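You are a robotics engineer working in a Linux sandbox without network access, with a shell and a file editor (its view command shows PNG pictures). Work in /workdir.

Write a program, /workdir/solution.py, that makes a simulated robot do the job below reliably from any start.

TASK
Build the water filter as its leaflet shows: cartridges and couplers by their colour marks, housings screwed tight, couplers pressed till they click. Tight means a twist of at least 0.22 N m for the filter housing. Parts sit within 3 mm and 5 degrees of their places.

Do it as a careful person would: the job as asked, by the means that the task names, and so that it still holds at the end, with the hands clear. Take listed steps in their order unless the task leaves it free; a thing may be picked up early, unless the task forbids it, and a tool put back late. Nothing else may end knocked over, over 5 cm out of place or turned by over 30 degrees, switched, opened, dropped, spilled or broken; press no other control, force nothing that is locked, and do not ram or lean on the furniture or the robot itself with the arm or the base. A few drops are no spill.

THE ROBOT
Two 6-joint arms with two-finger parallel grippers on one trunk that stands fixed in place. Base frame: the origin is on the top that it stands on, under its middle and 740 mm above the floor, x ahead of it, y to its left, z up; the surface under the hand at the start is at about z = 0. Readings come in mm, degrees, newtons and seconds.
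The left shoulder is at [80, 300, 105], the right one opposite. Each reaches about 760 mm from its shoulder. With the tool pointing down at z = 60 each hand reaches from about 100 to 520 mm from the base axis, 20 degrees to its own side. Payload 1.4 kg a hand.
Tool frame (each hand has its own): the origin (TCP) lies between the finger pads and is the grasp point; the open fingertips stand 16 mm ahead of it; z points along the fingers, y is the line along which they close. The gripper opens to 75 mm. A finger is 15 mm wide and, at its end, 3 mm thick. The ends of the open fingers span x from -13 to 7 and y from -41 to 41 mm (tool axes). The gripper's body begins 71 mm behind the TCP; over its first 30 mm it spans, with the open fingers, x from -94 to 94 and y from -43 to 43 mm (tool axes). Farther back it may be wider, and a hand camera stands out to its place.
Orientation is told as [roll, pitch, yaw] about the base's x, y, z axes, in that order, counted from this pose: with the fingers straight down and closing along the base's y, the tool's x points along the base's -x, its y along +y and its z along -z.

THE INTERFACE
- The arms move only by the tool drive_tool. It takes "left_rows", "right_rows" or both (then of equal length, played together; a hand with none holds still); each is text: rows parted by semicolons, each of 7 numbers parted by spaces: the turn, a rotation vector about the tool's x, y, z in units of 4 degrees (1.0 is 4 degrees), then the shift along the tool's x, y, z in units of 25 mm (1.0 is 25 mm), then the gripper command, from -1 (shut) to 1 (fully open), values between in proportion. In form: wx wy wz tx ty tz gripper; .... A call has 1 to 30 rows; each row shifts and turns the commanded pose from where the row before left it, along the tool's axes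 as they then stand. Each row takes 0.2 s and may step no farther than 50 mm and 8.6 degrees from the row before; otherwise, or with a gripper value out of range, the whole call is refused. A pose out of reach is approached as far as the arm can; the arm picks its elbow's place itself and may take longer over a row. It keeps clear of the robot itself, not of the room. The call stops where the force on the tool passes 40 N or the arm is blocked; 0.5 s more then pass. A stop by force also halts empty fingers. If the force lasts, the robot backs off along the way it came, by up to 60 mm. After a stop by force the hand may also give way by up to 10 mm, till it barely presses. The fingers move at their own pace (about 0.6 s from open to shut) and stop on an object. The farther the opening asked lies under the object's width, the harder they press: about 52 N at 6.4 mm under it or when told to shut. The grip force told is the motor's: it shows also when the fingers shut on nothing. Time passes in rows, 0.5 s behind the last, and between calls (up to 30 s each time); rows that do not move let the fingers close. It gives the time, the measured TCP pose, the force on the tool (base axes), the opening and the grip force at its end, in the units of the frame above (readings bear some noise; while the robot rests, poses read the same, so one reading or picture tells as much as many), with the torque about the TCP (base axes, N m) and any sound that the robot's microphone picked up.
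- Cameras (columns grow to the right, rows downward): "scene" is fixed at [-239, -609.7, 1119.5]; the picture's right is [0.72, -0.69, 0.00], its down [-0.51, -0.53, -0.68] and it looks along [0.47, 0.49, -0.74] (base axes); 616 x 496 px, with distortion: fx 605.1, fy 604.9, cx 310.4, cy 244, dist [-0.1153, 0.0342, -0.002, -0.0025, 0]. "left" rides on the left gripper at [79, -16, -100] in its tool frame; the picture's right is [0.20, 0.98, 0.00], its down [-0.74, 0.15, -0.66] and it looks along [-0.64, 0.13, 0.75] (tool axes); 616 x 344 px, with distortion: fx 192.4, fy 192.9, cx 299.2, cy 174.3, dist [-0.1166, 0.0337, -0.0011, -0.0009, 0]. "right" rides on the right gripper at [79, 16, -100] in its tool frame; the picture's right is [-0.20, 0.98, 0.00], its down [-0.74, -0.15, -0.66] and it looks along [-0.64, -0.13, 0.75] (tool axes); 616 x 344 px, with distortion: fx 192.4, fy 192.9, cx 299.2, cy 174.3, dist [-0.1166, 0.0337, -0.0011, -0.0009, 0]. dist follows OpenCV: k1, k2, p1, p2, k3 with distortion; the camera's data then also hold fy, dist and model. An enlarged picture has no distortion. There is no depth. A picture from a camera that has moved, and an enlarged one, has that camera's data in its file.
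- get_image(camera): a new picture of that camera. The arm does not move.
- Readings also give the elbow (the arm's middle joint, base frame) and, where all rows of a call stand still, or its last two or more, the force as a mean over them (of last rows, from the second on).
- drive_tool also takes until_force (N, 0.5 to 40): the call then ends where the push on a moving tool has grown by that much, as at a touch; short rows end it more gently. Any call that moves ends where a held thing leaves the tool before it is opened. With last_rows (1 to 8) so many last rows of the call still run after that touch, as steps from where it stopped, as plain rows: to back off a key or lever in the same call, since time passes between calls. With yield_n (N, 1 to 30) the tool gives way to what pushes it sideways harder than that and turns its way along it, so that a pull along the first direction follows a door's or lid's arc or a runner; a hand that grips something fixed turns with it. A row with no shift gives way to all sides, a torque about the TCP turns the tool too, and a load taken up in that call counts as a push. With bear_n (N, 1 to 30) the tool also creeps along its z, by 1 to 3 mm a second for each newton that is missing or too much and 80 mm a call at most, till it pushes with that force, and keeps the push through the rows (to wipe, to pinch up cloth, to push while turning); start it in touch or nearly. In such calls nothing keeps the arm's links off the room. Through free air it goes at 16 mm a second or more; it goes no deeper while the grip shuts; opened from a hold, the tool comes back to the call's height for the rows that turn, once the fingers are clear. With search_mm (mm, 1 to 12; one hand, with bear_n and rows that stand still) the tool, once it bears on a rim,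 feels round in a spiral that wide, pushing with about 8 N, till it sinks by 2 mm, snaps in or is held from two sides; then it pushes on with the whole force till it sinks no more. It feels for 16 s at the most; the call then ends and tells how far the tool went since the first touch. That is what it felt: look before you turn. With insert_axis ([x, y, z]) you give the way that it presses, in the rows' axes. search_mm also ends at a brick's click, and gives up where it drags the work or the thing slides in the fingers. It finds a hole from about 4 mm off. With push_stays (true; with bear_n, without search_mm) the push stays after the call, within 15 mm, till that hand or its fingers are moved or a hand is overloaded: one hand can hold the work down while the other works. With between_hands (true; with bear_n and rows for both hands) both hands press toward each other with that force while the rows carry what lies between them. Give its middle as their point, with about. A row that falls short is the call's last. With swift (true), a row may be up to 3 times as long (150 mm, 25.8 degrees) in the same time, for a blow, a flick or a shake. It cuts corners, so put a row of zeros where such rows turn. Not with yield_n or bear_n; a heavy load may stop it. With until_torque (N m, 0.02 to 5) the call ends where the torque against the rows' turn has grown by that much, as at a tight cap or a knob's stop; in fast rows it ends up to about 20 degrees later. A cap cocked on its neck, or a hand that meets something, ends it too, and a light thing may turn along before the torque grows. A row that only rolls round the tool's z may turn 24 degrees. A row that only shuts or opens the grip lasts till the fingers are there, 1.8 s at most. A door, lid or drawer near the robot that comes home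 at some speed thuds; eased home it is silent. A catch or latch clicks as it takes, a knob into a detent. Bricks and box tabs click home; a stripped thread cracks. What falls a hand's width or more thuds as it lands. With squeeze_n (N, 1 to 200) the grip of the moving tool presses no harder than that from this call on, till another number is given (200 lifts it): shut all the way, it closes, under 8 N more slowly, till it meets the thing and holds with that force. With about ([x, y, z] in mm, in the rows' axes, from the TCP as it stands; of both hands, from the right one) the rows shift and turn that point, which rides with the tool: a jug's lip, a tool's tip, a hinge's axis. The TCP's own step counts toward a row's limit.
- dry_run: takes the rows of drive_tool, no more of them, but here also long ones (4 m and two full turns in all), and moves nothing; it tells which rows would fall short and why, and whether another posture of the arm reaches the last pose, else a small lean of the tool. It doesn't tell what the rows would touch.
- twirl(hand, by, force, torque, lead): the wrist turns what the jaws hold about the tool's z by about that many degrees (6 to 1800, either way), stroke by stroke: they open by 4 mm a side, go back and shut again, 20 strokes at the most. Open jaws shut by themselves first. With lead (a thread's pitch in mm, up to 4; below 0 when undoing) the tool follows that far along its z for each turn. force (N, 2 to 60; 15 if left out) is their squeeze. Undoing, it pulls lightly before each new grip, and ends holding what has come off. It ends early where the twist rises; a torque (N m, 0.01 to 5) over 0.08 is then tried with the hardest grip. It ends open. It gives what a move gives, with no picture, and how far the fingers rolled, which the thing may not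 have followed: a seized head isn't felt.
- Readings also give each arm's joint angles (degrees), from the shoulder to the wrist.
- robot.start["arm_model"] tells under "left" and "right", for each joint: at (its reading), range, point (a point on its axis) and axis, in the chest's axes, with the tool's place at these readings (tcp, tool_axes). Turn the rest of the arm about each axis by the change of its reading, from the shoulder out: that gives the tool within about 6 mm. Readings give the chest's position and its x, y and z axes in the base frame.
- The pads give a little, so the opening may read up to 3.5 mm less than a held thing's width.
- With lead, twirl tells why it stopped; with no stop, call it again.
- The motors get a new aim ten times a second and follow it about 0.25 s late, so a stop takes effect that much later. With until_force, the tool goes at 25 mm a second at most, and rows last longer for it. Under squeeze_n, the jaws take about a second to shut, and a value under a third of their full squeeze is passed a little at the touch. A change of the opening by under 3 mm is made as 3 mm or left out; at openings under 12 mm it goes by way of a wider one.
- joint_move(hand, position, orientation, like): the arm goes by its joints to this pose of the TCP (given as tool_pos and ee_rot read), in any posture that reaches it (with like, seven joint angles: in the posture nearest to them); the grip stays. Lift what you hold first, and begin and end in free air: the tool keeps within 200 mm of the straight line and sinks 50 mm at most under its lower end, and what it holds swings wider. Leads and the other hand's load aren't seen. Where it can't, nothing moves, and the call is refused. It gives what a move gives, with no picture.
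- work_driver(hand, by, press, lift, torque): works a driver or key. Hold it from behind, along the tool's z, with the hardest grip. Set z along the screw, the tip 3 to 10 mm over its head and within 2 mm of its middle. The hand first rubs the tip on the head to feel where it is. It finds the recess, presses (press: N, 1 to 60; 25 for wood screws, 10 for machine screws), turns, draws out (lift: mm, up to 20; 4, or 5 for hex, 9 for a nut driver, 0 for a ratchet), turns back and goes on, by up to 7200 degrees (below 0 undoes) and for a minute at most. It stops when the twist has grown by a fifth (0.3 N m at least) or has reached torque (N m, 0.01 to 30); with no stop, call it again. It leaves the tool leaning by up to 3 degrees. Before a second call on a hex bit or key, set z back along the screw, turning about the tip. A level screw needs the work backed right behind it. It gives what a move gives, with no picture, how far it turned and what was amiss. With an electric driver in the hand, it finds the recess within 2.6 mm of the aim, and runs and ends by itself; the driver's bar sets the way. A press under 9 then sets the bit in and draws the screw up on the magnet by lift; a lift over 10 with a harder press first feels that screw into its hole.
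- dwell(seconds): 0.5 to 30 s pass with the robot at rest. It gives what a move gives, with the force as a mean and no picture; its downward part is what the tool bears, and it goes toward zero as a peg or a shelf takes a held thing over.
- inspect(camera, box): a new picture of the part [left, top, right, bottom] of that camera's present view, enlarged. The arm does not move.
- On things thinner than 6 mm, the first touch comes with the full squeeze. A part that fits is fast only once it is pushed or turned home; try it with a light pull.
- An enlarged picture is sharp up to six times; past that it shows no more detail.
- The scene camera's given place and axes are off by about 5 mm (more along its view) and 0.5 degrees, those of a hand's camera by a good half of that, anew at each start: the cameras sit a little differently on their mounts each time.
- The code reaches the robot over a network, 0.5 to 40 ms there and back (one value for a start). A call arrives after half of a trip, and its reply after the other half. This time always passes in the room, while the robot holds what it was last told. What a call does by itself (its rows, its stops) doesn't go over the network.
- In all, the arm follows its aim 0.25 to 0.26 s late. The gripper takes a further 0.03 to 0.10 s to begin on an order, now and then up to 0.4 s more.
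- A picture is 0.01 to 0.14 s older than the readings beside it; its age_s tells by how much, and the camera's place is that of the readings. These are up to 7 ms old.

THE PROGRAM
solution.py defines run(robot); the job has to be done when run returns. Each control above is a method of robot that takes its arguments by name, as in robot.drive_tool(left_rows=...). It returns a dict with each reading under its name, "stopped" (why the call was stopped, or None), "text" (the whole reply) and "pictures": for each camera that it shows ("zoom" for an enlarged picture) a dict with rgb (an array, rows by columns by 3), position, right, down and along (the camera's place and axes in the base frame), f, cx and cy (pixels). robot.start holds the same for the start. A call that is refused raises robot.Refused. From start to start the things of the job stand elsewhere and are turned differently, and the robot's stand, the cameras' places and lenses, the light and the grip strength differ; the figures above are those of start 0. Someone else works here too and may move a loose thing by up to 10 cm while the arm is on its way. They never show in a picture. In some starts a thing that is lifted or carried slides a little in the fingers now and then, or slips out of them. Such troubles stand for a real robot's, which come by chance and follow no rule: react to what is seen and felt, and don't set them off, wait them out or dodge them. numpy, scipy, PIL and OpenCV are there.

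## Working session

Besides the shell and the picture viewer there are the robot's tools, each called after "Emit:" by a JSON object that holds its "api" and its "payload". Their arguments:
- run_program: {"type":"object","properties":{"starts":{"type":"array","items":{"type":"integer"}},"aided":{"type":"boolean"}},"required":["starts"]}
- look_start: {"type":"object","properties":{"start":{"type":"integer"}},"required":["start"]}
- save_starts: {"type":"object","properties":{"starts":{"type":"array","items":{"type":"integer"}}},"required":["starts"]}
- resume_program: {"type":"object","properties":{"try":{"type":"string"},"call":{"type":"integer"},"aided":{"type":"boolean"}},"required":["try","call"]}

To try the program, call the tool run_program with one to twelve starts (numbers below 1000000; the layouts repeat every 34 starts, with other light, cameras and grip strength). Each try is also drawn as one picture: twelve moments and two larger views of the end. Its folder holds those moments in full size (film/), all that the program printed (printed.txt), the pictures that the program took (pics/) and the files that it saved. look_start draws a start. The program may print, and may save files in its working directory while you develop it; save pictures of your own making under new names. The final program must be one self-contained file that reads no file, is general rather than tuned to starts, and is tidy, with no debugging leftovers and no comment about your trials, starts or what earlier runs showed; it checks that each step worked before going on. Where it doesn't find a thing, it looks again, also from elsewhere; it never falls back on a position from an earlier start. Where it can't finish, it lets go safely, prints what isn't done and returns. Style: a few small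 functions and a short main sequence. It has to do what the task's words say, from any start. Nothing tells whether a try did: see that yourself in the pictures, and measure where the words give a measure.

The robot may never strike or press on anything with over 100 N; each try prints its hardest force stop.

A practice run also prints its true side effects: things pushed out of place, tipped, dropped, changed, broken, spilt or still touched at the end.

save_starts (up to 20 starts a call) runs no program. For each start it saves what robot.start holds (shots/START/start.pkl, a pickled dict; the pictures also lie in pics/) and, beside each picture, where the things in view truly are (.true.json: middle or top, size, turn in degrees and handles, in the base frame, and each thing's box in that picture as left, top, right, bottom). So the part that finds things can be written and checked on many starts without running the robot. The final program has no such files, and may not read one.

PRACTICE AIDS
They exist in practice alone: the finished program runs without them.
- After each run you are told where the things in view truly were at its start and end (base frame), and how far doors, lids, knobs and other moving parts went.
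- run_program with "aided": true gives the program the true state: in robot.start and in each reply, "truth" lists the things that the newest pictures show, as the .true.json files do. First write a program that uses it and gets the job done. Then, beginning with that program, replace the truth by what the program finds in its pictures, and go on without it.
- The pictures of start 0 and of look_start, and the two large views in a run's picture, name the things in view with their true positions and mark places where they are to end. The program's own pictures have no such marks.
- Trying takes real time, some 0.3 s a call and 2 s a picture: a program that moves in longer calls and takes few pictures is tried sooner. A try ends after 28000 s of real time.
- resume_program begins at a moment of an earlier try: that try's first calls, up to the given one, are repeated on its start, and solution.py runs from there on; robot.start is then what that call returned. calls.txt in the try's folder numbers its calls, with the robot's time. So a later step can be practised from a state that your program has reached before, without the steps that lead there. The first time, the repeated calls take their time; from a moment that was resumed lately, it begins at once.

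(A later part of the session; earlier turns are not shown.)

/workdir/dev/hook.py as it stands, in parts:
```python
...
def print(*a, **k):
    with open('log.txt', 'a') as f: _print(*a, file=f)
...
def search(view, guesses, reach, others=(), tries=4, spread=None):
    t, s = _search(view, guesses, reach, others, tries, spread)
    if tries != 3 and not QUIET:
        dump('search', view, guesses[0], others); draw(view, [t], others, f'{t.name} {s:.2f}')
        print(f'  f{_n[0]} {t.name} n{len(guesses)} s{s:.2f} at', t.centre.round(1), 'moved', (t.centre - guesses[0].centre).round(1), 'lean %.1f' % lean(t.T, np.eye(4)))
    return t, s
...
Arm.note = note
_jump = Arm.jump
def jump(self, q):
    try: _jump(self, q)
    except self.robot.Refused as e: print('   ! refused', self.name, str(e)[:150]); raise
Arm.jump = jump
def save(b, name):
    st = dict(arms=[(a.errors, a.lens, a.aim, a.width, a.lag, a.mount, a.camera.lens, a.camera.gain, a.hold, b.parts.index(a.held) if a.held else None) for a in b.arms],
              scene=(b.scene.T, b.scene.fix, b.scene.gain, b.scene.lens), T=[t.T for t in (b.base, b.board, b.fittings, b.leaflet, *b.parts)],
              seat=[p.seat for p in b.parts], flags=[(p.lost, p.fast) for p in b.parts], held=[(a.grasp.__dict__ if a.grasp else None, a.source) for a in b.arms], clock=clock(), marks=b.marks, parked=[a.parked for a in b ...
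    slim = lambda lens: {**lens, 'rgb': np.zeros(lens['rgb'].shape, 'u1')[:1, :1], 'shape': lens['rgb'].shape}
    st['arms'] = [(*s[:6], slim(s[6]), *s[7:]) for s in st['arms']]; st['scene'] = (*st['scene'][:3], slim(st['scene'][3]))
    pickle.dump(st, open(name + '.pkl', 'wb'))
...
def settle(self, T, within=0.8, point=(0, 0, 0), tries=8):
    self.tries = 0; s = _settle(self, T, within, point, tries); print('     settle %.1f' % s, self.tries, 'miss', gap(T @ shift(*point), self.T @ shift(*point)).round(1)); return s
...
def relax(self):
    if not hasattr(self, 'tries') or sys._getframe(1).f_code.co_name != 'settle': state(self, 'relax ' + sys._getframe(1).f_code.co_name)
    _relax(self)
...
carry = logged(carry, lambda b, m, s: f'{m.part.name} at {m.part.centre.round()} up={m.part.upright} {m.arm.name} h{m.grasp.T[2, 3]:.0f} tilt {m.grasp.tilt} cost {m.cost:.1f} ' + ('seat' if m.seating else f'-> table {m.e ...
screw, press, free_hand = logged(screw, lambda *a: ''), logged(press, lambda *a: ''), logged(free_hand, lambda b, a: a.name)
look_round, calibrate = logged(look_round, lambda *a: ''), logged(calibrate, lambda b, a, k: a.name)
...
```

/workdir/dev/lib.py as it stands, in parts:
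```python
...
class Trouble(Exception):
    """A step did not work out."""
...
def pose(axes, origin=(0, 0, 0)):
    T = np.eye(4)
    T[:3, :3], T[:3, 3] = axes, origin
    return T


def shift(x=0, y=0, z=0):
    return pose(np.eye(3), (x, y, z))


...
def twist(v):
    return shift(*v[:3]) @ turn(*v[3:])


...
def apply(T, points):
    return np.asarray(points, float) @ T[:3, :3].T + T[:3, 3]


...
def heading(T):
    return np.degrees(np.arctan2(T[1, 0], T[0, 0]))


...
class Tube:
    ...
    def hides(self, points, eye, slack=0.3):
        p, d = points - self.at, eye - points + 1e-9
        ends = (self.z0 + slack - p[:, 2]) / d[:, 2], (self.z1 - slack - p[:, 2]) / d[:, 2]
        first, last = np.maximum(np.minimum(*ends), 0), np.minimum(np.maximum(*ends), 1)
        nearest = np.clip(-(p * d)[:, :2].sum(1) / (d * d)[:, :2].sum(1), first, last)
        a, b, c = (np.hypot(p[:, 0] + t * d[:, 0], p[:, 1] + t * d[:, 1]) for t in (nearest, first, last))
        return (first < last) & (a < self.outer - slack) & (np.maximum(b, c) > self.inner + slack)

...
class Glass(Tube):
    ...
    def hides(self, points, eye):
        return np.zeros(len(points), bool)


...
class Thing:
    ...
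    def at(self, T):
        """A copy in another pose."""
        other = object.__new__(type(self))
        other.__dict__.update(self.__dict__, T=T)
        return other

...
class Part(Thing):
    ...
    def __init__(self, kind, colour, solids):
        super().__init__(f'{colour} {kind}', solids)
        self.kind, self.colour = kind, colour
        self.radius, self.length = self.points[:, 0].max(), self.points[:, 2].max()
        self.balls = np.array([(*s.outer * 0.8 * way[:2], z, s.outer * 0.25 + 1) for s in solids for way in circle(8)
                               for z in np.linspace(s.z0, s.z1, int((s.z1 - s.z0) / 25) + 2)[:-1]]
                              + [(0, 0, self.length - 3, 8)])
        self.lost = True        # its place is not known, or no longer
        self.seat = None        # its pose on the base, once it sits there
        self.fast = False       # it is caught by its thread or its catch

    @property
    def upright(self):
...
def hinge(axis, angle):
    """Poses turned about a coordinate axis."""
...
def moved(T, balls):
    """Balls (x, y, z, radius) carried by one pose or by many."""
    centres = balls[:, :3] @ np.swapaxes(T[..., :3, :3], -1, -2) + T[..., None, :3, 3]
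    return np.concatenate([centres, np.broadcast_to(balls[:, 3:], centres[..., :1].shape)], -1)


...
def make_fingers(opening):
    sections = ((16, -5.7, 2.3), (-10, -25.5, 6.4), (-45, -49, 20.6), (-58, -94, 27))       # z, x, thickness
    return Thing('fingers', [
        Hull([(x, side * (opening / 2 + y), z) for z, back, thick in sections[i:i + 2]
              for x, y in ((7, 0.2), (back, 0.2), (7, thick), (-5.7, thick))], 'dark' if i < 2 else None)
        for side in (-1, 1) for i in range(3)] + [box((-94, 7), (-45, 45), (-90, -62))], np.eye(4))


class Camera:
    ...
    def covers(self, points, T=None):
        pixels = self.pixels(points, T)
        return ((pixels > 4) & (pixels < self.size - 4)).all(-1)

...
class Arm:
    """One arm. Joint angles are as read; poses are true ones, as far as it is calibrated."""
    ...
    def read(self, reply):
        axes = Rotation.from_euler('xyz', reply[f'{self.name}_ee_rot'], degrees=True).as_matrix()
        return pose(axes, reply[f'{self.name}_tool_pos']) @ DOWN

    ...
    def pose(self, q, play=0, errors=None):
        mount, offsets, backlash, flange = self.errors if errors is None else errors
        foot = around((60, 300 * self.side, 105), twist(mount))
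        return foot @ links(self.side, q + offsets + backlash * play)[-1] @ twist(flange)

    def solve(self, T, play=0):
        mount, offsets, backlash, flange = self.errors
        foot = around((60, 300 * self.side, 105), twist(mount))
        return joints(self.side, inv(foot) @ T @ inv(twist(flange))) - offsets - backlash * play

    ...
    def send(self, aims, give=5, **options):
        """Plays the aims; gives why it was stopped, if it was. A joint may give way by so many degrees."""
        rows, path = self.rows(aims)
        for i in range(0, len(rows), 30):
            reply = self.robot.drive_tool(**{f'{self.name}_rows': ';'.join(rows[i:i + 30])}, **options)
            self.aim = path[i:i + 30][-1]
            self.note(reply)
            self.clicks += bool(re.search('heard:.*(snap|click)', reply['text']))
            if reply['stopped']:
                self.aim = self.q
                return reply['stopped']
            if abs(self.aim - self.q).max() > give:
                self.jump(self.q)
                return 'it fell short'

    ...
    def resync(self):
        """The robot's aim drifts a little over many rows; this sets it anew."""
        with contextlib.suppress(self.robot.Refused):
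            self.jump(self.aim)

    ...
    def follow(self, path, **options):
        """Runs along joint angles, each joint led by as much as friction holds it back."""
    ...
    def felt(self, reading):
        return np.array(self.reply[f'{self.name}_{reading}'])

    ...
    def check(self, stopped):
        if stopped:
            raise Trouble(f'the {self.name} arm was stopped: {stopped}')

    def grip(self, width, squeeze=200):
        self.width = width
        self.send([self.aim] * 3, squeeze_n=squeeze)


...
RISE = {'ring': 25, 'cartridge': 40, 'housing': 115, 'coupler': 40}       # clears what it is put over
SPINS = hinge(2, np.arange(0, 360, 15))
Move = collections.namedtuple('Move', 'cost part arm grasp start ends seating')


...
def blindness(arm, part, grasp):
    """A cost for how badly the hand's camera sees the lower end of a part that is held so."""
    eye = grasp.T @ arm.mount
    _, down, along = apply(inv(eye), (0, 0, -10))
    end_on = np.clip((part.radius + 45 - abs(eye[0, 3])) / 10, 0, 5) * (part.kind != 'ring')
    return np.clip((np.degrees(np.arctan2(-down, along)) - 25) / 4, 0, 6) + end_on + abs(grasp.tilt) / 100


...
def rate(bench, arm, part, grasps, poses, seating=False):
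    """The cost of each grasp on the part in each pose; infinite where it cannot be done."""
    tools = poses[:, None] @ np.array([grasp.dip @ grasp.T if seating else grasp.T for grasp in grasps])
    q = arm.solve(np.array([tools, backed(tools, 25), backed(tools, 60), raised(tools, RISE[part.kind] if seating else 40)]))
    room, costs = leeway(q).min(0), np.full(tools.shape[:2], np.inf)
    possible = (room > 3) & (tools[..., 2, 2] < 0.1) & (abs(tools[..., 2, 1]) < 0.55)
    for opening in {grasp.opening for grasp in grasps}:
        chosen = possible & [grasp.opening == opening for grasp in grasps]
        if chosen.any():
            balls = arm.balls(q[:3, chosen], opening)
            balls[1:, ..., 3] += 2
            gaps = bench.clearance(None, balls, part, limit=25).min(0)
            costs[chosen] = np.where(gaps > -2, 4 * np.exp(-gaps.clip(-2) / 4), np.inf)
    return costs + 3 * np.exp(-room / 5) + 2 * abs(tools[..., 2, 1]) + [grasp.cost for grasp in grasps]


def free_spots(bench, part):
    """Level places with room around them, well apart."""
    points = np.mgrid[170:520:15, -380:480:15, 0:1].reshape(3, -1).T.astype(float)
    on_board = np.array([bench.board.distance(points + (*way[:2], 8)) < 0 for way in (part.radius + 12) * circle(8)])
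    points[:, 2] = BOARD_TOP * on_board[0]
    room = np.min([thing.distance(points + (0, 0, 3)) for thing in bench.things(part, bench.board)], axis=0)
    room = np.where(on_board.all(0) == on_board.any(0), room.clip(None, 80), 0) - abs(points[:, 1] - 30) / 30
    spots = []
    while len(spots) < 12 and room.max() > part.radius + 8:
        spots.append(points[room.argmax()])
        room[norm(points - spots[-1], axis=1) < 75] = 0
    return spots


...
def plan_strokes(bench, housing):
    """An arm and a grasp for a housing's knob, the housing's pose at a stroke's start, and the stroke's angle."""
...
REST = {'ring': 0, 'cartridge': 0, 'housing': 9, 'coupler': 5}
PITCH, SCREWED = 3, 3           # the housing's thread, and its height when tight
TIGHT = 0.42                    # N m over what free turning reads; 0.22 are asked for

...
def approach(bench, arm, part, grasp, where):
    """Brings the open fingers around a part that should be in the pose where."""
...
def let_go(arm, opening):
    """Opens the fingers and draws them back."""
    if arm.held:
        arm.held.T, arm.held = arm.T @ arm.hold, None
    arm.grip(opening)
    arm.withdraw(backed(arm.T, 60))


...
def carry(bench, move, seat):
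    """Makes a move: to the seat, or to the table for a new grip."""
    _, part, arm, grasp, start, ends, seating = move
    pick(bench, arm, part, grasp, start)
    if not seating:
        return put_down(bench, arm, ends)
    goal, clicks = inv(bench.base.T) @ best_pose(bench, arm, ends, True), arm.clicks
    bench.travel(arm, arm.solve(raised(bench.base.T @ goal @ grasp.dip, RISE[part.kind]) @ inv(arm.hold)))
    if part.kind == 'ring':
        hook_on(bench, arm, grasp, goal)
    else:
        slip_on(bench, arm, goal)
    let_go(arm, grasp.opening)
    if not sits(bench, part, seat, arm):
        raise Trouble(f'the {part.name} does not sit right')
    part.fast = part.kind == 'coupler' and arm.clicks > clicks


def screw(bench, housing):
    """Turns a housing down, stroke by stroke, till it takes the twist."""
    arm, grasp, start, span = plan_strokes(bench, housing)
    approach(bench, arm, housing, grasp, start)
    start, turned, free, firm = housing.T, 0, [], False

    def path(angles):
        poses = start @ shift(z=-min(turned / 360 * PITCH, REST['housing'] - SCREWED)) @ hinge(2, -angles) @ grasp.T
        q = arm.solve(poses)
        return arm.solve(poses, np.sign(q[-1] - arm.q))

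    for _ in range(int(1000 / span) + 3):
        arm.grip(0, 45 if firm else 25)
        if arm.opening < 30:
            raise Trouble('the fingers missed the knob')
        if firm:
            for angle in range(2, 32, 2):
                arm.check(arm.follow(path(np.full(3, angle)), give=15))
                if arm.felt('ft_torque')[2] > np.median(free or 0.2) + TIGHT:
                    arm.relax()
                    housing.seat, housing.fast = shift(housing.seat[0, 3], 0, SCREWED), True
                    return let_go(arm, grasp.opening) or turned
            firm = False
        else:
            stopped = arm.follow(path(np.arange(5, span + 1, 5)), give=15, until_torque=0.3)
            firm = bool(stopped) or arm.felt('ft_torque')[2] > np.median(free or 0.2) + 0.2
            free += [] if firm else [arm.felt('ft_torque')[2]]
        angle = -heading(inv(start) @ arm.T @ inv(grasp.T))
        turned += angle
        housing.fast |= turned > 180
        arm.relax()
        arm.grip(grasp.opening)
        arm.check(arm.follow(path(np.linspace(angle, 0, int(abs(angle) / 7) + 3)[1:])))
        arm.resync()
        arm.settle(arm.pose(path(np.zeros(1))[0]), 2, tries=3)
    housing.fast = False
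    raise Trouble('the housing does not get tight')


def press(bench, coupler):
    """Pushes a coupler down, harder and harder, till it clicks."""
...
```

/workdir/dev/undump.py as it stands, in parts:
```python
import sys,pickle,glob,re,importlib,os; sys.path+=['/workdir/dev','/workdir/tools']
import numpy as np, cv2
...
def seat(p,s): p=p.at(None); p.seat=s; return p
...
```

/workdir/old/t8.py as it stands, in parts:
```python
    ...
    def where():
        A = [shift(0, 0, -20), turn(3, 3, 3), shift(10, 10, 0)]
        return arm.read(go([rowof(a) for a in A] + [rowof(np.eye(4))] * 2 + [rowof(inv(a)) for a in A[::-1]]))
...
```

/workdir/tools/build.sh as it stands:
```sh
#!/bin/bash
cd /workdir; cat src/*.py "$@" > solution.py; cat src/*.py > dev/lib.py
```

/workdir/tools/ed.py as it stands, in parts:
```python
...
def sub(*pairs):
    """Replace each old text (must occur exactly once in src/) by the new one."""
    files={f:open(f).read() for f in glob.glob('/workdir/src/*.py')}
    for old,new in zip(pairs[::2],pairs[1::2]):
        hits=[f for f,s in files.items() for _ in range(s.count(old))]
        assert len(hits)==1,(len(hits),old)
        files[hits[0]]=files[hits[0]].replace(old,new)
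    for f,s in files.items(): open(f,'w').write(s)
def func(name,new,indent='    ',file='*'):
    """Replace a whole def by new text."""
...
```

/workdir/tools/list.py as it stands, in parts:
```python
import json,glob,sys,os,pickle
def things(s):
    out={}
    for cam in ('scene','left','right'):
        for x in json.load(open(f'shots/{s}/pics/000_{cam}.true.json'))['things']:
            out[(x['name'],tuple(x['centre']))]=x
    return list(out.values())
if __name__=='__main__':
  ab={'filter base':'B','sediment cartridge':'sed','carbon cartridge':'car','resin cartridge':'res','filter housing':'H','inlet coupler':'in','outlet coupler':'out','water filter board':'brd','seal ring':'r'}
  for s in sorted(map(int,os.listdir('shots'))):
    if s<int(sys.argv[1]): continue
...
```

```bash
cd /workdir; cat tools/ed.py | head -30; cp -r src src_old2; cat > /tmp/e.py <<'E'
import sys; sys.path.append('/workdir/tools')
from ed import *
sub("""            if reply['stopped']:
                self.aim = self.q
                return reply['stopped']
""","""            if stopped := reply['stopped']:
                self.aim = self.q
                if 'left the tool' in stopped and not self.held:        # it was only brushed, or is fixed
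                    rest = path[i + int(re.search(r'\\d+|$', stopped)[0] or 1):]
                    return self.send(rest, give, **options) if rest else None
                return stopped
""")
sub("""    return np.clip((np.degrees(np.arctan2(-down, along)) - 25) / 4, 0, 6) + end_on + abs(grasp.tilt) / 100
""","""    covered = make_fingers(grasp.width).hides(apply(inv(grasp.T), part.points), arm.mount[:3, 3]).mean()
    steep = np.clip((np.degrees(np.arctan2(-down, along)) - 25) / 4, 0, 6)
    return steep + end_on + np.clip(30 * (covered - 0.27), 0, 5) + abs(grasp.tilt) / 100


def base_blindness(bench, arm, part, grasp, tools):
    \"\"\"A cost for how little of the base's rim the hand's camera sees past the fingers and the held part.\"\"\"
    heights = np.array([shift(z=25), shift(z=RISE[part.kind] - 15)])
    points = moved(inv(heights[:, None] @ tools) @ bench.base.T, RIM)[..., :3].reshape(-1, 3)
    seen = arm.camera.covers(points, arm.mount)
    for screen in (make_fingers(grasp.width), part.at(inv(grasp.T))):
        seen[seen] = ~screen.hides(points[seen], arm.mount[:3, 3])
    return np.clip(25 * (0.4 - seen.reshape(2, len(tools), -1).mean(2).min(0)), 0, 8)
""")
sub("""            costs[chosen] = np.where(gaps > -2, 4 * np.exp(-gaps.clip(-2) / 4), np.inf)
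""","""            costs[chosen] = np.where(gaps > -2, 4 * np.exp(-gaps.clip(-2) / 4), np.inf)
    for g in np.flatnonzero(np.isfinite(costs).any(0)) if seating else ():
        costs[:, g] += base_blindness(bench, arm, part, grasps[g], tools[:, g])
""")
sub("""SPINS = hinge(2, np.arange(0, 360, 15))
""","""SPINS = hinge(2, np.arange(0, 360, 15))
RIM = np.array([(x, y, 0, 0) for x in range(-168, 169, 24) for y in range(-48, 49, 24) if abs(x) == 168 or abs(y) == 48])
""")
sub("np.mgrid[170:520:15, -380:480:15, 0:1]","np.mgrid[200:520:15, -380:480:15, 0:1]")
sub("""        self.fast = False       # it is caught by its thread or its catch
""","""        self.fast = False       # it is caught by its thread or its catch
        self.turned = 0         # how far it has been screwed down
""")
func('screw','''def screw(bench, housing):
    """Turns a housing down, stroke by stroke, till it takes the twist."""
    arm, grasp, start, span = plan_strokes(bench, housing)
    approach(bench, arm, housing, grasp, start)
    start, before, free, firm = housing.T, housing.turned, [], False

    def path(*angles):
        sunk = PITCH / 360 * (min(housing.turned, TURNS) - min(before, TURNS))
        poses = start @ shift(z=-sunk) @ hinge(2, -np.array(angles)) @ grasp.T
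        return arm.solve(poses, np.sign(arm.solve(poses[-1]) - arm.q))

    def twist_felt():
        return arm.felt('ft_torque')[2] - np.median(free or 0.2)

    while housing.turned < max(before, TURNS) + 400:
        arm.grip(0, 45 if firm else 25)
        if arm.opening < 30:
            raise Trouble('the fingers missed the knob')
        if firm:
            for angle in range(2, 32, 2):
                arm.check(arm.follow(path(angle, angle, angle), give=15))
                if tight := twist_felt() > TIGHT:
                    break
            firm = False
        else:
            stopped = arm.follow(path(*range(5, span + 1, 5)), give=15, until_torque=0.3)
            tight, firm = False, bool(stopped) or twist_felt() > 0.2
            free += [] if firm else [arm.felt('ft_torque')[2]]
        angle = -heading(inv(start) @ arm.T @ inv(grasp.T))
        if tight and housing.turned < 0.7 * TURNS:
            arm.follow(path(*np.linspace(angle, -10, 8)), give=15)
            raise Trouble('the housing binds before it is down')
        housing.turned += max(angle, 5)
        housing.fast = housing.turned > 180
        arm.relax()
        if tight:
            housing.seat = shift(housing.seat[0, 3], 0, SCREWED)
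            return let_go(arm, grasp.opening)
        arm.grip(grasp.opening)
        arm.check(arm.follow(path(*np.linspace(angle, 0, int(abs(angle) / 7) + 3)[1:])))
        arm.resync()
        arm.settle(arm.pose(path(0)[0]), 2, tries=3)
    housing.fast = False
    raise Trouble('the housing does not get tight')
''','')
sub("PITCH, SCREWED = 3, 3           # the housing's thread, and its height when tight","PITCH, TURNS, SCREWED = 3, 720, 3       # the housing's thread, the degrees that it runs, its height when tight")
sub("TIGHT = 0.42                    # N m","TIGHT = 0.42                            # N m")
sub("""    part.fast = part.kind == 'coupler' and arm.clicks > clicks
""","""    part.fast, part.turned = part.kind == 'coupler' and arm.clicks > clicks, 0
""")
E
python3 /tmp/e.py; python3 - <<'E'
s=open('/workdir/dev/hook.py').read()
s=s.replace("_jump = Arm.jump\n","""_jump = Arm.jump
_send = Arm.send
def send(self, aims, give=5, **o):
    self.before = None; r = _send(self, aims, give, **o)
    if r == 'it fell short': print('   ! short', self.name, 'q', self.q, 'aim-q', self.before, 'goal', aims[-1], len(aims))
    return r
Arm.send = send
""").replace("    try: _jump(self, q)","    self.before = self.aim - self.q\n    try: _jump(self, q)")
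s=s.replace("screw, press, free_hand = logged","""_screw = screw
def screw(b, h):
    try: _screw(b, h)
    finally: print('    screw turned %.0f' % h.turned)
screw, press, free_hand = logged""")
s=s.replace("flags=[(p.lost, p.fast) for p in b.parts]","turned=[p.turned for p in b.parts], flags=[(p.lost, p.fast) for p in b.parts]")
open('/workdir/dev/hook.py','w').write(s)
E
tools/build.sh dev/hook.py; cd dev; time python3 world.py 0 7 26 33 21 12; grep -n "relax screw" ../runs/044_start5/log.txt | cut -c1-150 | sed -n '1,12p'
```

```text
import glob
def sub(*pairs):
    """Replace each old text (must occur exactly once in src/) by the new one."""
    files={f:open(f).read() for f in glob.glob('/workdir/src/*.py')}
    for old,new in zip(pairs[::2],pairs[1::2]):
        hits=[f for f,s in files.items() for _ in range(s.count(old))]
        assert len(hits)==1,(len(hits),old)
        files[hits[0]]=files[hits[0]].replace(old,new)
    for f,s in files.items(): open(f,'w').write(s)
def func(name,new,indent='    ',file='*'):
    """Replace a whole def by new text."""
    import re
    hits=[]
    for f in glob.glob(f'/workdir/src/{file}*.py'):
        s=open(f).read()
        hits+=[(f,s,m) for m in re.finditer(rf'^{indent}def {name}\(.*\n(?:(?:{indent} .*)?\n)*?(?=\n*(?:^{indent}\S|^\S|\Z))',s,re.M)]
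    assert len(hits)==1,(name,len(hits))
    f,s,m=hits[0]; open(f,'w').write(s[:m.start()]+new.lstrip('\n')+s[m.end():])
0 15s rin:l16/0(8) rin:l16/0(8) rin:l16/0(8) car:l60/30(1) car:l84/20(1) car:l84/20(1) hou:l68/30(2) Sl50/90 hou:r93/70(5)U l68/30(2) Sl50/90 hou:r95/-70(2) Sr50/90 cou:r44/90(7)L l51/50(3) Pl35 cou:l47/70(4) Pr30 
7 23s rin:l14/0(8) rin:l16/0(8) rin:r16/0(8) car:l60/-60(8) car:l84/20(1) car:l60/30(2) hou:r93/70(6)U l68/30(2) Sl50/105 hou:r93/-105(6)L r95/-70(2) Sl50/90 hou:r91/120(7)L r67/50(3) Sr50/105 cou:r47/70(5) Pl30 cou:r52/40(1) Pr30 
26 18s rin:l16/0(8) rin:l16/0(8) rin:l16/0(8) car:l84/-60(5) car:l84/20(1) car:l84/20(1) hou:r94/50(5)U l68/30(2) Sl50/105 hou:r96/-50(5)U l68/30(2) Sl50/105 hou:l95/-60(5) Sl50/90 cou:l49/60(6) Pl10 cou:l15/-90(10)L r47/70(3) Pr30 
33 16s rin:l16/0(8) rin:l16/0(8) rin:l16/0(8) car:l84/-60(4) car:l84/20(1) car:l84/20(1) hou:l68/30(2) Sl50/105 hou:l67/50(5) Sl50/105 hou:r91/120(6)L l67/50(3) Sl40/90 cou:l19/-60(6) Pl40 cou:l15/-90(12)L l49/60(2) Pl40 
21 17s rin:l16/0(8) rin:l16/0(8) rin:l15/20(10) car:l60/30(1) car:l84/20(1) car:l60/30(1) hou:l96/-40(5)U l68/30(2) Sl50/105 hou:r95/-70(8)U l68/40(3) Sl50/90 hou:r91/105(7)L r67/50(3) Sl50/90 cou:l49/60(3) Pl35 cou:l47/70(5) Pr35 
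12 20s rin:r16/0(8) rin:r16/0(8) rin:r16/0(8) car:l60/40(2) car:r60/40(2) car:l60/30(1) hou:r68/30(2) Sr50/105 hou:r93/80(6)U r68/40(3) Sr50/105 hou:r92/90(5)L r95/-70(2) Sl50/105 cou:r49/60(6) Pr40 cou:l19/-60(6) Pl30 
332:   relax screw t=954.2 p [395.3   9.2 172.7] F [-1.8, -8.0, -4.2] M [-0.48, 0.18, 0.14] open 37.2 21.6 lead [ 0.16  0.86 -1.04  1.8   1.04  3.  ]
334:   relax screw t=971.9 p [394.8   9.1 171.7] F [-2.2, -8.2, 0.0] M [-0.37, 0.19, 0.16] open 36.9 22.2 lead [ 0.14  0.88 -1.07  1.71  1.11  2.78]
336:   relax screw t=987.3 p [394.6   9.2 171.3] F [-2.6, -7.8, -4.9] M [-0.31, 0.17, 0.11] open 36.9 22.9 lead [ 0.3   1.08 -1.12  1.86  1.76  3.33]
338:   relax screw t=1004.4 p [395.5   9.2 170.1] F [-1.7, -7.5, -0.6] M [-0.45, 0.22, 0.15] open 37.2 24.9 lead [ 0.22  0.9  -1.1   1.97  1.25  3.39]
340:   relax screw t=1019.0 p [395.    9.1 170. ] F [-1.1, -7.6, -0.4] M [-0.41, 0.24, 0.18] open 37.2 24.2 lead [ 0.25  1.36 -1.6   2.51  1.49  3.76]
342:   relax screw t=1034.5 p [395.2   9.4 168.6] F [-1.7, -6.8, -0.9] M [-0.39, 0.23, 0.16] open 37.2 24.3 lead [ 0.26  1.22 -1.48  2.47  1.6   3.97]
344:   relax screw t=1050.5 p [394.9   8.9 167.9] F [-1.3, -6.3, -4.4] M [-0.44, 0.17, 0.15] open 36.9 23.6 lead [ 0.21  1.25 -1.5   2.19  1.31  3.12]
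347:   relax screw t=1061.0 p [401.4  -0.8 167.7] F [-8.1, -1.2, -1.2] M [0.14, -0.07, -0.66] open 37.2 23.4 lead [0. 0. 0. 0. 0. 0.]
349:   relax screw t=1069.9 p [398.7   1.3 170.5] F [11.4, 1.2, 5.5] M [-0.01, 0.54, 0.9] open 36.9 41.3 lead [ 0.53 -1.43  0.92 -1.36  2.38  2.36]
389:   relax screw t=1213.0 p [398.1  97.  174.3] F [-6.3, -0.4, -2.6] M [0.21, 0.21, 0.15] open 37.2 22.4 lead [-0.29  1.31 -0.93  1.32 -1.62 -2.69]
392:   relax screw t=1230.1 p [397.5  97.8 173.2] F [-7.6, 0.4, -2.8] M [0.1, 0.12, 0.15] open 36.9 23.5 lead [-0.21  1.63 -1.36  1.4  -1.52 -1.8 ]
395:   relax screw t=1247.2 p [397.6  96.8 172.1] F [-8.2, 1.2, -2.6] M [0.03, -0.04, 0.13] open 37.2 21.6 lead [-0.26  1.5  -1.34  1.61 -1.38 -2.41]
real	1m49.898s
user	1m50.641s
sys	0m2.369s
```

Emit:
{"api": "run_program", "payload": {"starts": [0,7,12,13,16,17,21,23,26,30,31,33]}}

```text
start 0: the program ran to its end; ended at 1927 s after 1117 calls; force stops 0; side effects: none; picture: runs/045_start0/film.png
truly, at the start (base frame, mm): filter base middle [404.0, 110.0, 38.0], turned -90.0 degrees; seal ring middle [274.0, 195.0, 23.0], turned -90.0 degrees; sediment cartridge middle [443.0, 359.0, 57.0], turned -32.0 degrees; seal ring middle [274.0, 110.0, 23.0], turned -90.0 degrees; carbon cartridge middle [521.0, 465.0, 57.0], turned 94.0 degrees; seal ring middle [274.0, 25.0, 23.0], turned -90.0 degrees; resin cartridge middle [248.0, 354.0, 57.0], turned 28.0 degrees; filter housing middle [555.0, -185.0, 35.0], turned 71.0 degrees; filter housing middle [406.0, -246.0, 38.0], turned 65.0 degrees; filter housing middle [319.0, -135.0, 74.0], turned -90.0 degrees; inlet coupler middle [246.0, -72.0, 22.0], turned 65.0 degrees; outlet coupler middle [241.0, 289.0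, 22.0], turned 88.0 degrees; water filter board middle [379.0, 110.0, 12.0], turned -90.0 degrees; water filter leaflet middle [649.0, 110.0, 133.0], turned -90.0 degrees; new impeller middle [239.0, -670.0, 13.0], turned -90.0 degrees
truly, at the end (base frame, mm): filter base middle [403.0, 111.0, 38.0], turned -90.0 degrees; seal ring middle [403.0, 27.0, 42.0], turned 64.0 degrees; sediment cartridge middle [402.0, 195.0, 89.0], turned -62.0 degrees; seal ring middle [403.0, 110.0, 42.0], turned 75.0 degrees; carbon cartridge middle [403.0, 111.0, 89.0], turned 47.0 degrees; resin cartridge middle [402.0, 26.0, 89.0], turned -48.0 degrees; filter housing middle [402.0, 26.0, 108.0], turned -113.0 degrees; filter housing middle [403.0, 196.0, 108.0], turned 20.0 degrees; filter housing middle [403.0, 111.0, 108.0], turned -86.0 degrees; inlet coupler middle [403.0, 259.0, 72.0], turned -146.0 degrees; outlet coupler middle [402.0, -37.0, 72.0], turned 174.0 degrees

start 7: the program ran to its end; ended at 606 s after 412 calls; force stops 0; side effects: none; picture: runs/045_start7/film.png
truly, at the start (base frame, mm): filter base middle [404.0, 10.0, 38.0], turned -90.0 degrees; seal ring middle [274.0, 95.0, 23.0], turned -90.0 degrees; sediment cartridge middle [451.0, 287.0, 57.0], turned -153.0 degrees; seal ring middle [274.0, 10.0, 23.0], turned -90.0 degrees; carbon cartridge middle [607.0, 297.0, 18.0], turned 91.0 degrees; resin cartridge middle [263.0, 232.0, 57.0], turned 150.0 degrees; filter housing middle [531.0, -267.0, 37.0], turned -48.0 degrees; filter housing middle [466.0, -369.0, 38.0], turned 141.0 degrees; filter housing middle [339.0, -283.0, 38.0], turned -55.0 degrees; outlet coupler middle [274.0, 180.0, 36.0], turned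 -90.0 degrees; water filter board middle [379.0, 10.0, 12.0], turned -90.0 degrees; water filter leaflet middle [649.0, 10.0, 133.0], turned -90.0 degrees
truly, at the end (base frame, mm): filter base middle [404.0, 10.0, 38.0], turned -90.0 degrees; seal ring middle [405.0, 9.0, 43.0], turned -150.0 degrees; sediment cartridge middle [451.0, 287.0, 57.0], turned -153.0 degrees; seal ring middle [405.0, 94.0, 43.0], turned -120.0 degrees; carbon cartridge middle [607.0, 297.0, 18.0], turned 91.0 degrees; seal ring middle [404.0, -75.0, 43.0], turned -43.0 degrees; resin cartridge middle [263.0, 232.0, 57.0], turned 150.0 degrees; filter housing middle [519.0, -279.0, 37.0], turned -136.0 degrees; filter housing middle [341.0, -281.0, 38.0], turned 26.0 degrees; inlet coupler middle [276.0, -142.0, 21.0], turned 80.0 degrees; outlet coupler middle [274.0, 180.0, 36.0], turned -90.0 degrees

start 12: the program ran to its end; ended at 1542 s after 921 calls; force stops 0; side effects: none; picture: runs/045_start12/film.png
truly, at the start (base frame, mm): filter base middle [396.0, -118.0, 38.0], turned 96.0 degrees; seal ring middle [274.0, -5.0, 23.0], turned -90.0 degrees; sediment cartridge middle [429.0, 154.0, 57.0], turned -124.0 degrees; seal ring middle [274.0, -90.0, 23.0], turned -90.0 degrees; carbon cartridge middle [521.0, 241.0, 57.0], turned -55.0 degrees; seal ring middle [274.0, -175.0, 23.0], turned -90.0 degrees; resin cartridge middle [325.0, 203.0, 57.0], turned -179.0 degrees; filter housing middle [489.0, -335.0, 74.0], turned -90.0 degrees; filter housing middle [393.0, -372.0, 38.0], turned 102.0 degrees; filter housing middle [235.0, -357.0, 37.0], turned 172.0 degrees; inlet coupler middle [188.0, -307.0, 12.0], turned -137.0 degrees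; outlet coupler middle [161.0, 106.0, 12.0], turned 24.0 degrees; water filter board middle [379.0, -90.0, 12.0], turned -90.0 degrees; water filter leaflet middle [649.0, -90.0, 133.0], turned -90.0 degrees
truly, at the end (base frame, mm): filter base middle [396.0, -118.0, 38.0], turned 96.0 degrees; seal ring middle [387.0, -33.0, 42.0], turned 136.0 degrees; sediment cartridge middle [405.0, -202.0, 89.0], turned -163.0 degrees; carbon cartridge middle [396.0, -118.0, 89.0], turned -92.0 degrees; resin cartridge middle [386.0, -33.0, 89.0], turned 143.0 degrees; filter housing middle [396.0, -118.0, 108.0], turned -94.0 degrees; filter housing middle [405.0, -202.0, 108.0], turned -15.0 degrees; filter housing middle [387.0, -33.0, 108.0], turned -157.0 degrees; inlet coupler middle [518.0, -218.0, 21.0], turned -127.0 degrees; outlet coupler middle [161.0, 106.0, 12.0], turned 24.0 degrees

start 13: the program ran to its end; ended at 538 s after 362 calls; force stops 0; side effects: none; picture: runs/045_start13/film.png
truly, at the start (base frame, mm): filter base middle [377.0, 39.0, 38.0], turned -89.0 degrees; seal ring middle [246.0, 123.0, 23.0], turned -89.0 degrees; sediment cartridge middle [357.0, 362.0, 57.0], turned 19.0 degrees; seal ring middle [247.0, 38.0, 23.0], turned -89.0 degrees; carbon cartridge middle [479.0, 380.0, 57.0], turned 92.0 degrees; seal ring middle [248.0, -47.0, 23.0], turned -89.0 degrees; resin cartridge middle [243.0, 322.0, 57.0], turned -57.0 degrees; filter housing middle [406.0, -200.0, 38.0], turned 7.0 degrees; filter housing middle [380.0, -276.0, 74.0], turned -89.0 degrees; filter housing middle [294.0, -206.0, 74.0], turned -89.0 degrees; inlet coupler middle [155.0, -61.0, 12.0], turned 104.0 degrees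; water filter board middle [352.0, 39.0, 12.0], turned -89.0 degrees; water filter leaflet middle [648.0, 60.0, 133.0], turned -90.0 degrees; new impeller middle [239.0, -720.0, 13.0], turned -90.0 degrees
truly, at the end (base frame, mm): filter base middle [377.0, 39.0, 38.0], turned -89.0 degrees; seal ring middle [377.0, 38.0, 43.0], turned 61.0 degrees; sediment cartridge middle [357.0, 362.0, 57.0], turned 19.0 degrees; seal ring middle [377.0, 38.0, 46.0], turned 60.0 degrees; carbon cartridge middle [479.0, 380.0, 57.0], turned 92.0 degrees; seal ring middle [377.0, 123.0, 43.0], turned 63.0 degrees; resin cartridge middle [243.0, 322.0, 57.0], turned -57.0 degrees; filter housing middle [401.0, -161.0, 37.0], turned 97.0 degrees; filter housing middle [380.0, -276.0, 74.0], turned -89.0 degrees; filter housing middle [294.0, -206.0, 74.0], turned -89.0 degrees; inlet coupler middle [155.0, -61.0, 12.0], turned 104.0 degrees; outlet coupler middle [279.0, 251.0, 21.0], turned 31.0 degrees

start 16: the program ran to its end; ended at 1971 s after 923 calls; force stops 0; side effects: none; picture: runs/045_start16/film.png
truly, at the start (base frame, mm): filter base middle [386.0, -93.0, 38.0], turned -92.0 degrees; seal ring middle [259.0, -4.0, 23.0], turned -92.0 degrees; sediment cartridge middle [350.0, 150.0, 57.0], turned -147.0 degrees; seal ring middle [256.0, -89.0, 23.0], turned -92.0 degrees; carbon cartridge middle [497.0, 252.0, 57.0], turned 11.0 degrees; seal ring middle [253.0, -174.0, 23.0], turned -92.0 degrees; resin cartridge middle [234.0, 158.0, 57.0], turned 170.0 degrees; filter housing middle [422.0, -373.0, 38.0], turned 34.0 degrees; filter housing middle [383.0, -506.0, 37.0], turned -21.0 degrees; filter housing middle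 [279.0, -316.0, 38.0], turned -1.0 degrees; inlet coupler middle [208.0, -249.0, 21.0], turned -100.0 degrees; outlet coupler middle [199.0, 38.0, 21.0], turned 40.0 degrees; water filter board middle [361.0, -92.0, 12.0], turned -92.0 degrees; water filter leaflet middle [649.0, -90.0, 133.0], turned -90.0 degrees
truly, at the end (base frame, mm): filter base middle [386.0, -93.0, 38.0], turned -92.0 degrees; seal ring middle [386.0, -92.0, 57.0], turned 117.0 degrees; sediment cartridge middle [350.0, 150.0, 57.0], turned -147.0 degrees; seal ring middle [392.0, -93.0, 51.0], turned 126.0 degrees; carbon cartridge middle [497.0, 252.0, 57.0], turned 11.0 degrees; seal ring middle [386.0, -94.0, 43.0], turned 69.0 degrees; resin cartridge middle [234.0, 158.0, 57.0], turned 170.0 degrees; filter housing middle [422.0, -373.0, 38.0], turned 34.0 degrees; filter housing middle [383.0, -506.0, 37.0], turned -21.0 degrees; filter housing middle [279.0, -316.0, 38.0], turned -1.0 degrees; inlet coupler middle [209.0, -248.0, 21.0], turned -100.0 degrees; outlet coupler middle [199.0, 38.0, 21.0], turned 40.0 degrees

start 17: the program ran to its end; ended at 1859 s after 1055 calls; force stops 1, the hardest at 40 N; side effects: none; picture: runs/045_start17/film.png
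truly, at the start (base frame, mm): filter base middle [404.0, 10.0, 38.0], turned -90.0 degrees; seal ring middle [274.0, 95.0, 23.0], turned -90.0 degrees; sediment cartridge middle [389.0, 265.0, 57.0], turned -90.0 degrees; seal ring middle [274.0, 10.0, 23.0], turned -90.0 degrees; carbon cartridge middle [411.0, 398.0, 57.0], turned 105.0 degrees; seal ring middle [274.0, -75.0, 23.0], turned -90.0 degrees; resin cartridge middle [103.0, 121.0, 48.0], turned -139.0 degrees; filter housing middle [551.0, -254.0, 36.0], turned 112.0 degrees; filter housing middle [407.0, -327.0, 38.0], turned 127.0 degrees; filter housing middle [301.0, -280.0, 38.0], turned 161.0 degrees; inlet coupler middle [253.0, -187.0, 21.0], turned 54.0 degrees; outlet coupler middle [190.0, 84.0, 12.0], turned 165.0 degrees; water filter board middle [379.0, 10.0, 12.0], turned -90.0 degrees; water filter leaflet middle [649.0, 10.0, 133.0], turned -90.0 degrees
truly, at the end (base frame, mm): filter base middle [404.0, 10.0, 38.0], turned -90.0 degrees; sediment cartridge middle [404.0, 94.0, 89.0], turned -121.0 degrees; seal ring middle [405.0, -75.0, 42.0], turned 120.0 degrees; carbon cartridge middle [404.0, 10.0, 89.0], turned 74.0 degrees; seal ring middle [404.0, 10.0, 42.0], turned 125.0 degrees; resin cartridge middle [403.0, -75.0, 89.0], turned 144.0 degrees; filter housing middle [404.0, 95.0, 108.0], turned 172.0 degrees; filter housing middle [404.0, 10.0, 108.0], turned -131.0 degrees; filter housing middle [404.0, -75.0, 108.0], turned -98.0 degrees; inlet coupler middle [404.0, 158.0, 72.0], turned -155.0 degrees; outlet coupler middle [404.0, -138.0, 72.0], turned 131.0 degrees

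start 21: the program ran to its end; ended at 2081 s after 1183 calls; force stops 0; side effects: none; picture: runs/045_start21/film.png
truly, at the start (base frame, mm): filter base middle [481.0, 121.0, 37.0], turned -89.0 degrees; seal ring middle [274.0, 145.0, 23.0], turned -90.0 degrees; sediment cartridge middle [389.0, 315.0, 57.0], turned -90.0 degrees; seal ring middle [274.0, 60.0, 23.0], turned -90.0 degrees; carbon cartridge middle [438.0, 423.0, 57.0], turned -89.0 degrees; seal ring middle [274.0, -25.0, 23.0], turned -90.0 degrees; resin cartridge middle [313.0, 214.0, 57.0], turned 35.0 degrees; filter housing middle [575.0, -217.0, 29.0], turned 5.0 degrees; filter housing middle [490.0, -299.0, 38.0], turned 178.0 degrees; filter housing middle [288.0, -236.0, 38.0], turned 154.0 degrees; inlet coupler middle [257.0, -155.0, 21.0], turned -71.0 degrees; outlet coupler middle [184.0, 162.0, 13.0], turned -151.0 degrees; water filter board middle [379.0, 60.0, 12.0], turned -90.0 degrees; water filter leaflet middle [649.0, 60.0, 133.0], turned -90.0 degrees
truly, at the end (base frame, mm): filter base middle [480.0, 123.0, 37.0], turned -90.0 degrees; seal ring middle [479.0, 123.0, 42.0], turned -134.0 degrees; sediment cartridge middle [479.0, 209.0, 87.0], turned -122.0 degrees; seal ring middle [480.0, 207.0, 41.0], turned 90.0 degrees; carbon cartridge middle [479.0, 123.0, 88.0], turned -135.0 degrees; seal ring middle [480.0, 38.0, 42.0], turned -27.0 degrees; resin cartridge middle [480.0, 38.0, 88.0], turned 23.0 degrees; filter housing middle [481.0, 38.0, 108.0], turned 175.0 degrees; filter housing middle [480.0, 208.0, 107.0], turned 178.0 degrees; filter housing middle [480.0, 123.0, 108.0], turned -34.0 degrees; inlet coupler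 middle [479.0, 271.0, 70.0], turned 81.0 degrees; outlet coupler middle [481.0, -25.0, 72.0], turned -173.0 degrees

start 23: the program ran to its end; ended at 1927 s after 1102 calls; force stops 0; side effects: none; picture: runs/045_start23/film.png
truly, at the start (base frame, mm): filter base middle [420.0, -52.0, 37.0], turned -97.0 degrees; seal ring middle [274.0, 95.0, 23.0], turned -90.0 degrees; sediment cartridge middle [353.0, 273.0, 57.0], turned -142.0 degrees; seal ring middle [274.0, 10.0, 23.0], turned -90.0 degrees; carbon cartridge middle [380.0, 393.0, 57.0], turned 48.0 degrees; seal ring middle [274.0, -75.0, 23.0], turned -90.0 degrees; filter housing middle [563.0, -253.0, 33.0], turned -10.0 degrees; filter housing middle [443.0, -318.0, 38.0], turned 84.0 degrees; filter housing middle [288.0, -286.0, 38.0], turned 31.0 degrees; inlet coupler middle [234.0, -140.0, 21.0], turned 90.0 degrees; outlet coupler middle [205.0, 116.0, 19.0], turned 117.0 degrees; water filter board middle [379.0, 10.0, 12.0], turned -90.0 degrees; water filter leaflet middle [649.0, 10.0, 133.0], turned -90.0 degrees
truly, at the end (base frame, mm): filter base middle [420.0, -52.0, 37.0], turned -97.0 degrees; seal ring middle [429.0, 32.0, 42.0], turned 73.0 degrees; sediment cartridge middle [429.0, 31.0, 88.0], turned -150.0 degrees; seal ring middle [411.0, -136.0, 41.0], turned 109.0 degrees; carbon cartridge middle [420.0, -52.0, 88.0], turned 121.0 degrees; seal ring middle [421.0, -53.0, 42.0], turned 112.0 degrees; resin cartridge middle [410.0, -137.0, 87.0], turned 116.0 degrees; filter housing middle [410.0, -137.0, 107.0], turned -160.0 degrees; filter housing middle [430.0, 31.0, 108.0], turned 141.0 degrees; filter housing middle [420.0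, -53.0, 108.0], turned 151.0 degrees; inlet coupler middle [437.0, 94.0, 72.0], turned 146.0 degrees; outlet coupler middle [403.0, -200.0, 70.0], turned 139.0 degrees

start 26: the program ran to its end; ended at 2169 s after 1165 calls; force stops 0; side effects: none; picture: runs/045_start26/film.png
truly, at the start (base frame, mm): filter base middle [390.0, 164.0, 38.0], turned -90.0 degrees; seal ring middle [261.0, 249.0, 23.0], turned -90.0 degrees; sediment cartridge middle [401.0, 394.0, 57.0], turned 121.0 degrees; seal ring middle [260.0, 164.0, 23.0], turned -90.0 degrees; carbon cartridge middle [592.0, 520.0, 18.0], turned 80.0 degrees; seal ring middle [260.0, 79.0, 23.0], turned -90.0 degrees; resin cartridge middle [322.0, 459.0, 57.0], turned -116.0 degrees; filter housing middle [449.0, -84.0, 38.0], turned 69.0 degrees; filter housing middle [362.0, -189.0, 38.0], turned 77.0 degrees; filter housing middle [294.0, -115.0, 38.0], turned -43.0 degrees; inlet coupler middle [162.0, 11.0, 12.0], turned -120.0 degrees; outlet coupler middle [213.0, 383.0, 20.0], turned 87.0 degrees; water filter board middle [365.0, 164.0, 12.0], turned -90.0 degrees; water filter leaflet middle [653.0, 143.0, 133.0], turned -90.0 degrees; new impeller middle [239.0, -620.0, 13.0], turned -90.0 degrees
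truly, at the end (base frame, mm): filter base middle [390.0, 164.0, 38.0], turned -90.0 degrees; seal ring middle [391.0, 164.0, 42.0], turned -150.0 degrees; sediment cartridge middle [390.0, 250.0, 89.0], turned 99.0 degrees; seal ring middle [391.0, 249.0, 42.0], turned 84.0 degrees; carbon cartridge middle [390.0, 165.0, 89.0], turned -24.0 degrees; seal ring middle [389.0, 79.0, 42.0], turned 72.0 degrees; resin cartridge middle [389.0, 80.0, 89.0], turned -179.0 degrees; filter housing middle [389.0, 79.0, 108.0], turned 162.0 degrees; filter housing middle [390.0, 249.0, 108.0], turned 69.0 degrees; filter housing middle [390.0, 164.0, 108.0], turned -179.0 degrees; inlet coupler middle [391.0, 312.0, 73.0], turned 65.0 degrees; outlet coupler middle [213.0, 383.0, 20.0], turned 88.0 degrees

start 30: the program ran to its end; ended at 2162 s after 1195 calls; force stops 0; side effects: none; picture: runs/045_start30/film.png
truly, at the start (base frame, mm): filter base middle [404.0, 10.0, 38.0], turned -90.0 degrees; seal ring middle [274.0, 95.0, 23.0], turned -90.0 degrees; sediment cartridge middle [389.0, 265.0, 57.0], turned -91.0 degrees; seal ring middle [274.0, 10.0, 23.0], turned -90.0 degrees; carbon cartridge middle [506.0, 292.0, 57.0], turned 44.0 degrees; seal ring middle [274.0, -75.0, 23.0], turned -90.0 degrees; resin cartridge middle [214.0, 211.0, 57.0], turned 95.0 degrees; filter housing middle [549.0, -268.0, 36.0], turned -102.0 degrees; filter housing middle [403.0, -374.0, 38.0], turned -99.0 degrees; filter housing middle [332.0, -261.0, 38.0], turned 10.0 degrees; outlet coupler middle [198.0, 139.0, 14.0], turned -157.0 degrees; water filter board middle [379.0, 10.0, 12.0], turned -90.0 degrees; water filter leaflet middle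 [649.0, 10.0, 133.0], turned -90.0 degrees
truly, at the end (base frame, mm): filter base middle [403.0, 10.0, 38.0], turned -91.0 degrees; seal ring middle [404.0, 9.0, 42.0], turned -151.0 degrees; sediment cartridge middle [405.0, 95.0, 89.0], turned -102.0 degrees; carbon cartridge middle [403.0, 9.0, 89.0], turned 27.0 degrees; seal ring middle [401.0, -75.0, 42.0], turned -45.0 degrees; resin cartridge middle [401.0, -76.0, 89.0], turned 50.0 degrees; filter housing middle [401.0, -75.0, 108.0], turned -110.0 degrees; filter housing middle [405.0, 95.0, 109.0], turned -176.0 degrees; filter housing middle [403.0, 10.0, 108.0], turned -144.0 degrees; inlet coupler middle [406.0, 158.0, 72.0], turned 124.0 degrees; outlet coupler middle [422.0, -205.0, 21.0], turned 75.0 degrees

start 31: the program ran to its end; ended at 1459 s after 888 calls; force stops 0; side effects: none; picture: runs/045_start31/film.png
truly, at the start (base frame, mm): filter base middle [414.0, -2.0, 38.0], turned 104.0 degrees; seal ring middle [261.0, 88.0, 23.0], turned -91.0 degrees; sediment cartridge middle [341.0, 244.0, 57.0], turned -168.0 degrees; seal ring middle [260.0, 3.0, 23.0], turned -91.0 degrees; carbon cartridge middle [376.0, 369.0, 57.0], turned 114.0 degrees; seal ring middle [259.0, -82.0, 23.0], turned -91.0 degrees; resin cartridge middle [251.0, 267.0, 57.0], turned 103.0 degrees; filter housing middle [471.0, -245.0, 74.0], turned -91.0 degrees; filter housing middle [396.0, -378.0, 38.0], turned -79.0 degrees; filter housing middle [264.0, -266.0, 38.0], turned 63.0 degrees; inlet coupler middle [172.0, -198.0, 13.0], turned 115.0 degrees; outlet coupler middle [172.0, 136.0, 11.0], turned 148.0 degrees; water filter board middle [365.0, 1.0, 12.0],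 turned -91.0 degrees; water filter leaflet middle [649.0, 10.0, 133.0], turned -90.0 degrees
truly, at the end (base frame, mm): filter base middle [413.0, -2.0, 38.0], turned 104.0 degrees; sediment cartridge middle [433.0, -85.0, 89.0], turned 147.0 degrees; seal ring middle [394.0, 80.0, 43.0], turned 72.0 degrees; carbon cartridge middle [413.0, -3.0, 89.0], turned 67.0 degrees; resin cartridge middle [392.0, 80.0, 89.0], turned 73.0 degrees; filter housing middle [413.0, -2.0, 108.0], turned -86.0 degrees; filter housing middle [682.0, -690.0, 28.0], turned -50.0 degrees; filter housing middle [434.0, -85.0, 108.0], turned 2.0 degrees; inlet coupler middle [171.0, -198.0, 13.0], turned 113.0 degrees; outlet coupler middle [172.0, 135.0, 11.0], turned 147.0 degrees

start 33: the program ran to its end; ended at 1860 s after 851 calls; force stops 0; side effects: none; picture: runs/045_start33/film.png
truly, at the start (base frame, mm): filter base middle [438.0, 223.0, 37.0], turned 90.0 degrees; seal ring middle [224.0, 245.0, 23.0], turned -90.0 degrees; sediment cartridge middle [339.0, 488.0, 57.0], turned 54.0 degrees; seal ring middle [224.0, 160.0, 23.0], turned -90.0 degrees; carbon cartridge middle [557.0, 506.0, 18.0], turned 82.0 degrees; seal ring middle [224.0, 75.0, 23.0], turned -90.0 degrees; filter housing middle [473.0, -102.0, 38.0], turned 155.0 degrees; filter housing middle [315.0, -194.0, 38.0], turned -145.0 degrees; filter housing middle [269.0, -85.0, 74.0], turned -90.0 degrees; inlet coupler middle [203.0, 4.0, 22.0], turned -150.0 degrees; outlet coupler middle [187.0, 391.0, 22.0], turned 132.0 degrees; water filter board middle [329.0, 160.0, 12.0], turned -90.0 degrees; water filter leaflet middle [599.0, 160.0, 133.0], turned -90.0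 degrees; new impeller middle [189.0, -620.0, 13.0], turned -90.0 degrees
truly, at the end (base frame, mm): filter base middle [438.0, 223.0, 37.0], turned 90.0 degrees; seal ring middle [437.0, 223.0, 42.0], turned -88.0 degrees; sediment cartridge middle [339.0, 488.0, 57.0], turned 54.0 degrees; seal ring middle [446.0, 238.0, 53.0], turned 87.0 degrees; carbon cartridge middle [557.0, 506.0, 18.0], turned 82.0 degrees; seal ring middle [424.0, 219.0, 50.0], turned -76.0 degrees; resin cartridge middle [206.0, 474.0, 57.0], turned 179.0 degrees; filter housing middle [421.0, -108.0, 38.0], turned -173.0 degrees; filter housing middle [312.0, -193.0, 38.0], turned 143.0 degrees; filter housing middle [269.0, -85.0, 74.0], turned -90.0 degrees; inlet coupler middle [199.0, 5.0, 21.0], turned 170.0 degrees; outlet coupler middle [182.0, 392.0, 21.0], turned 173.0 degrees
```

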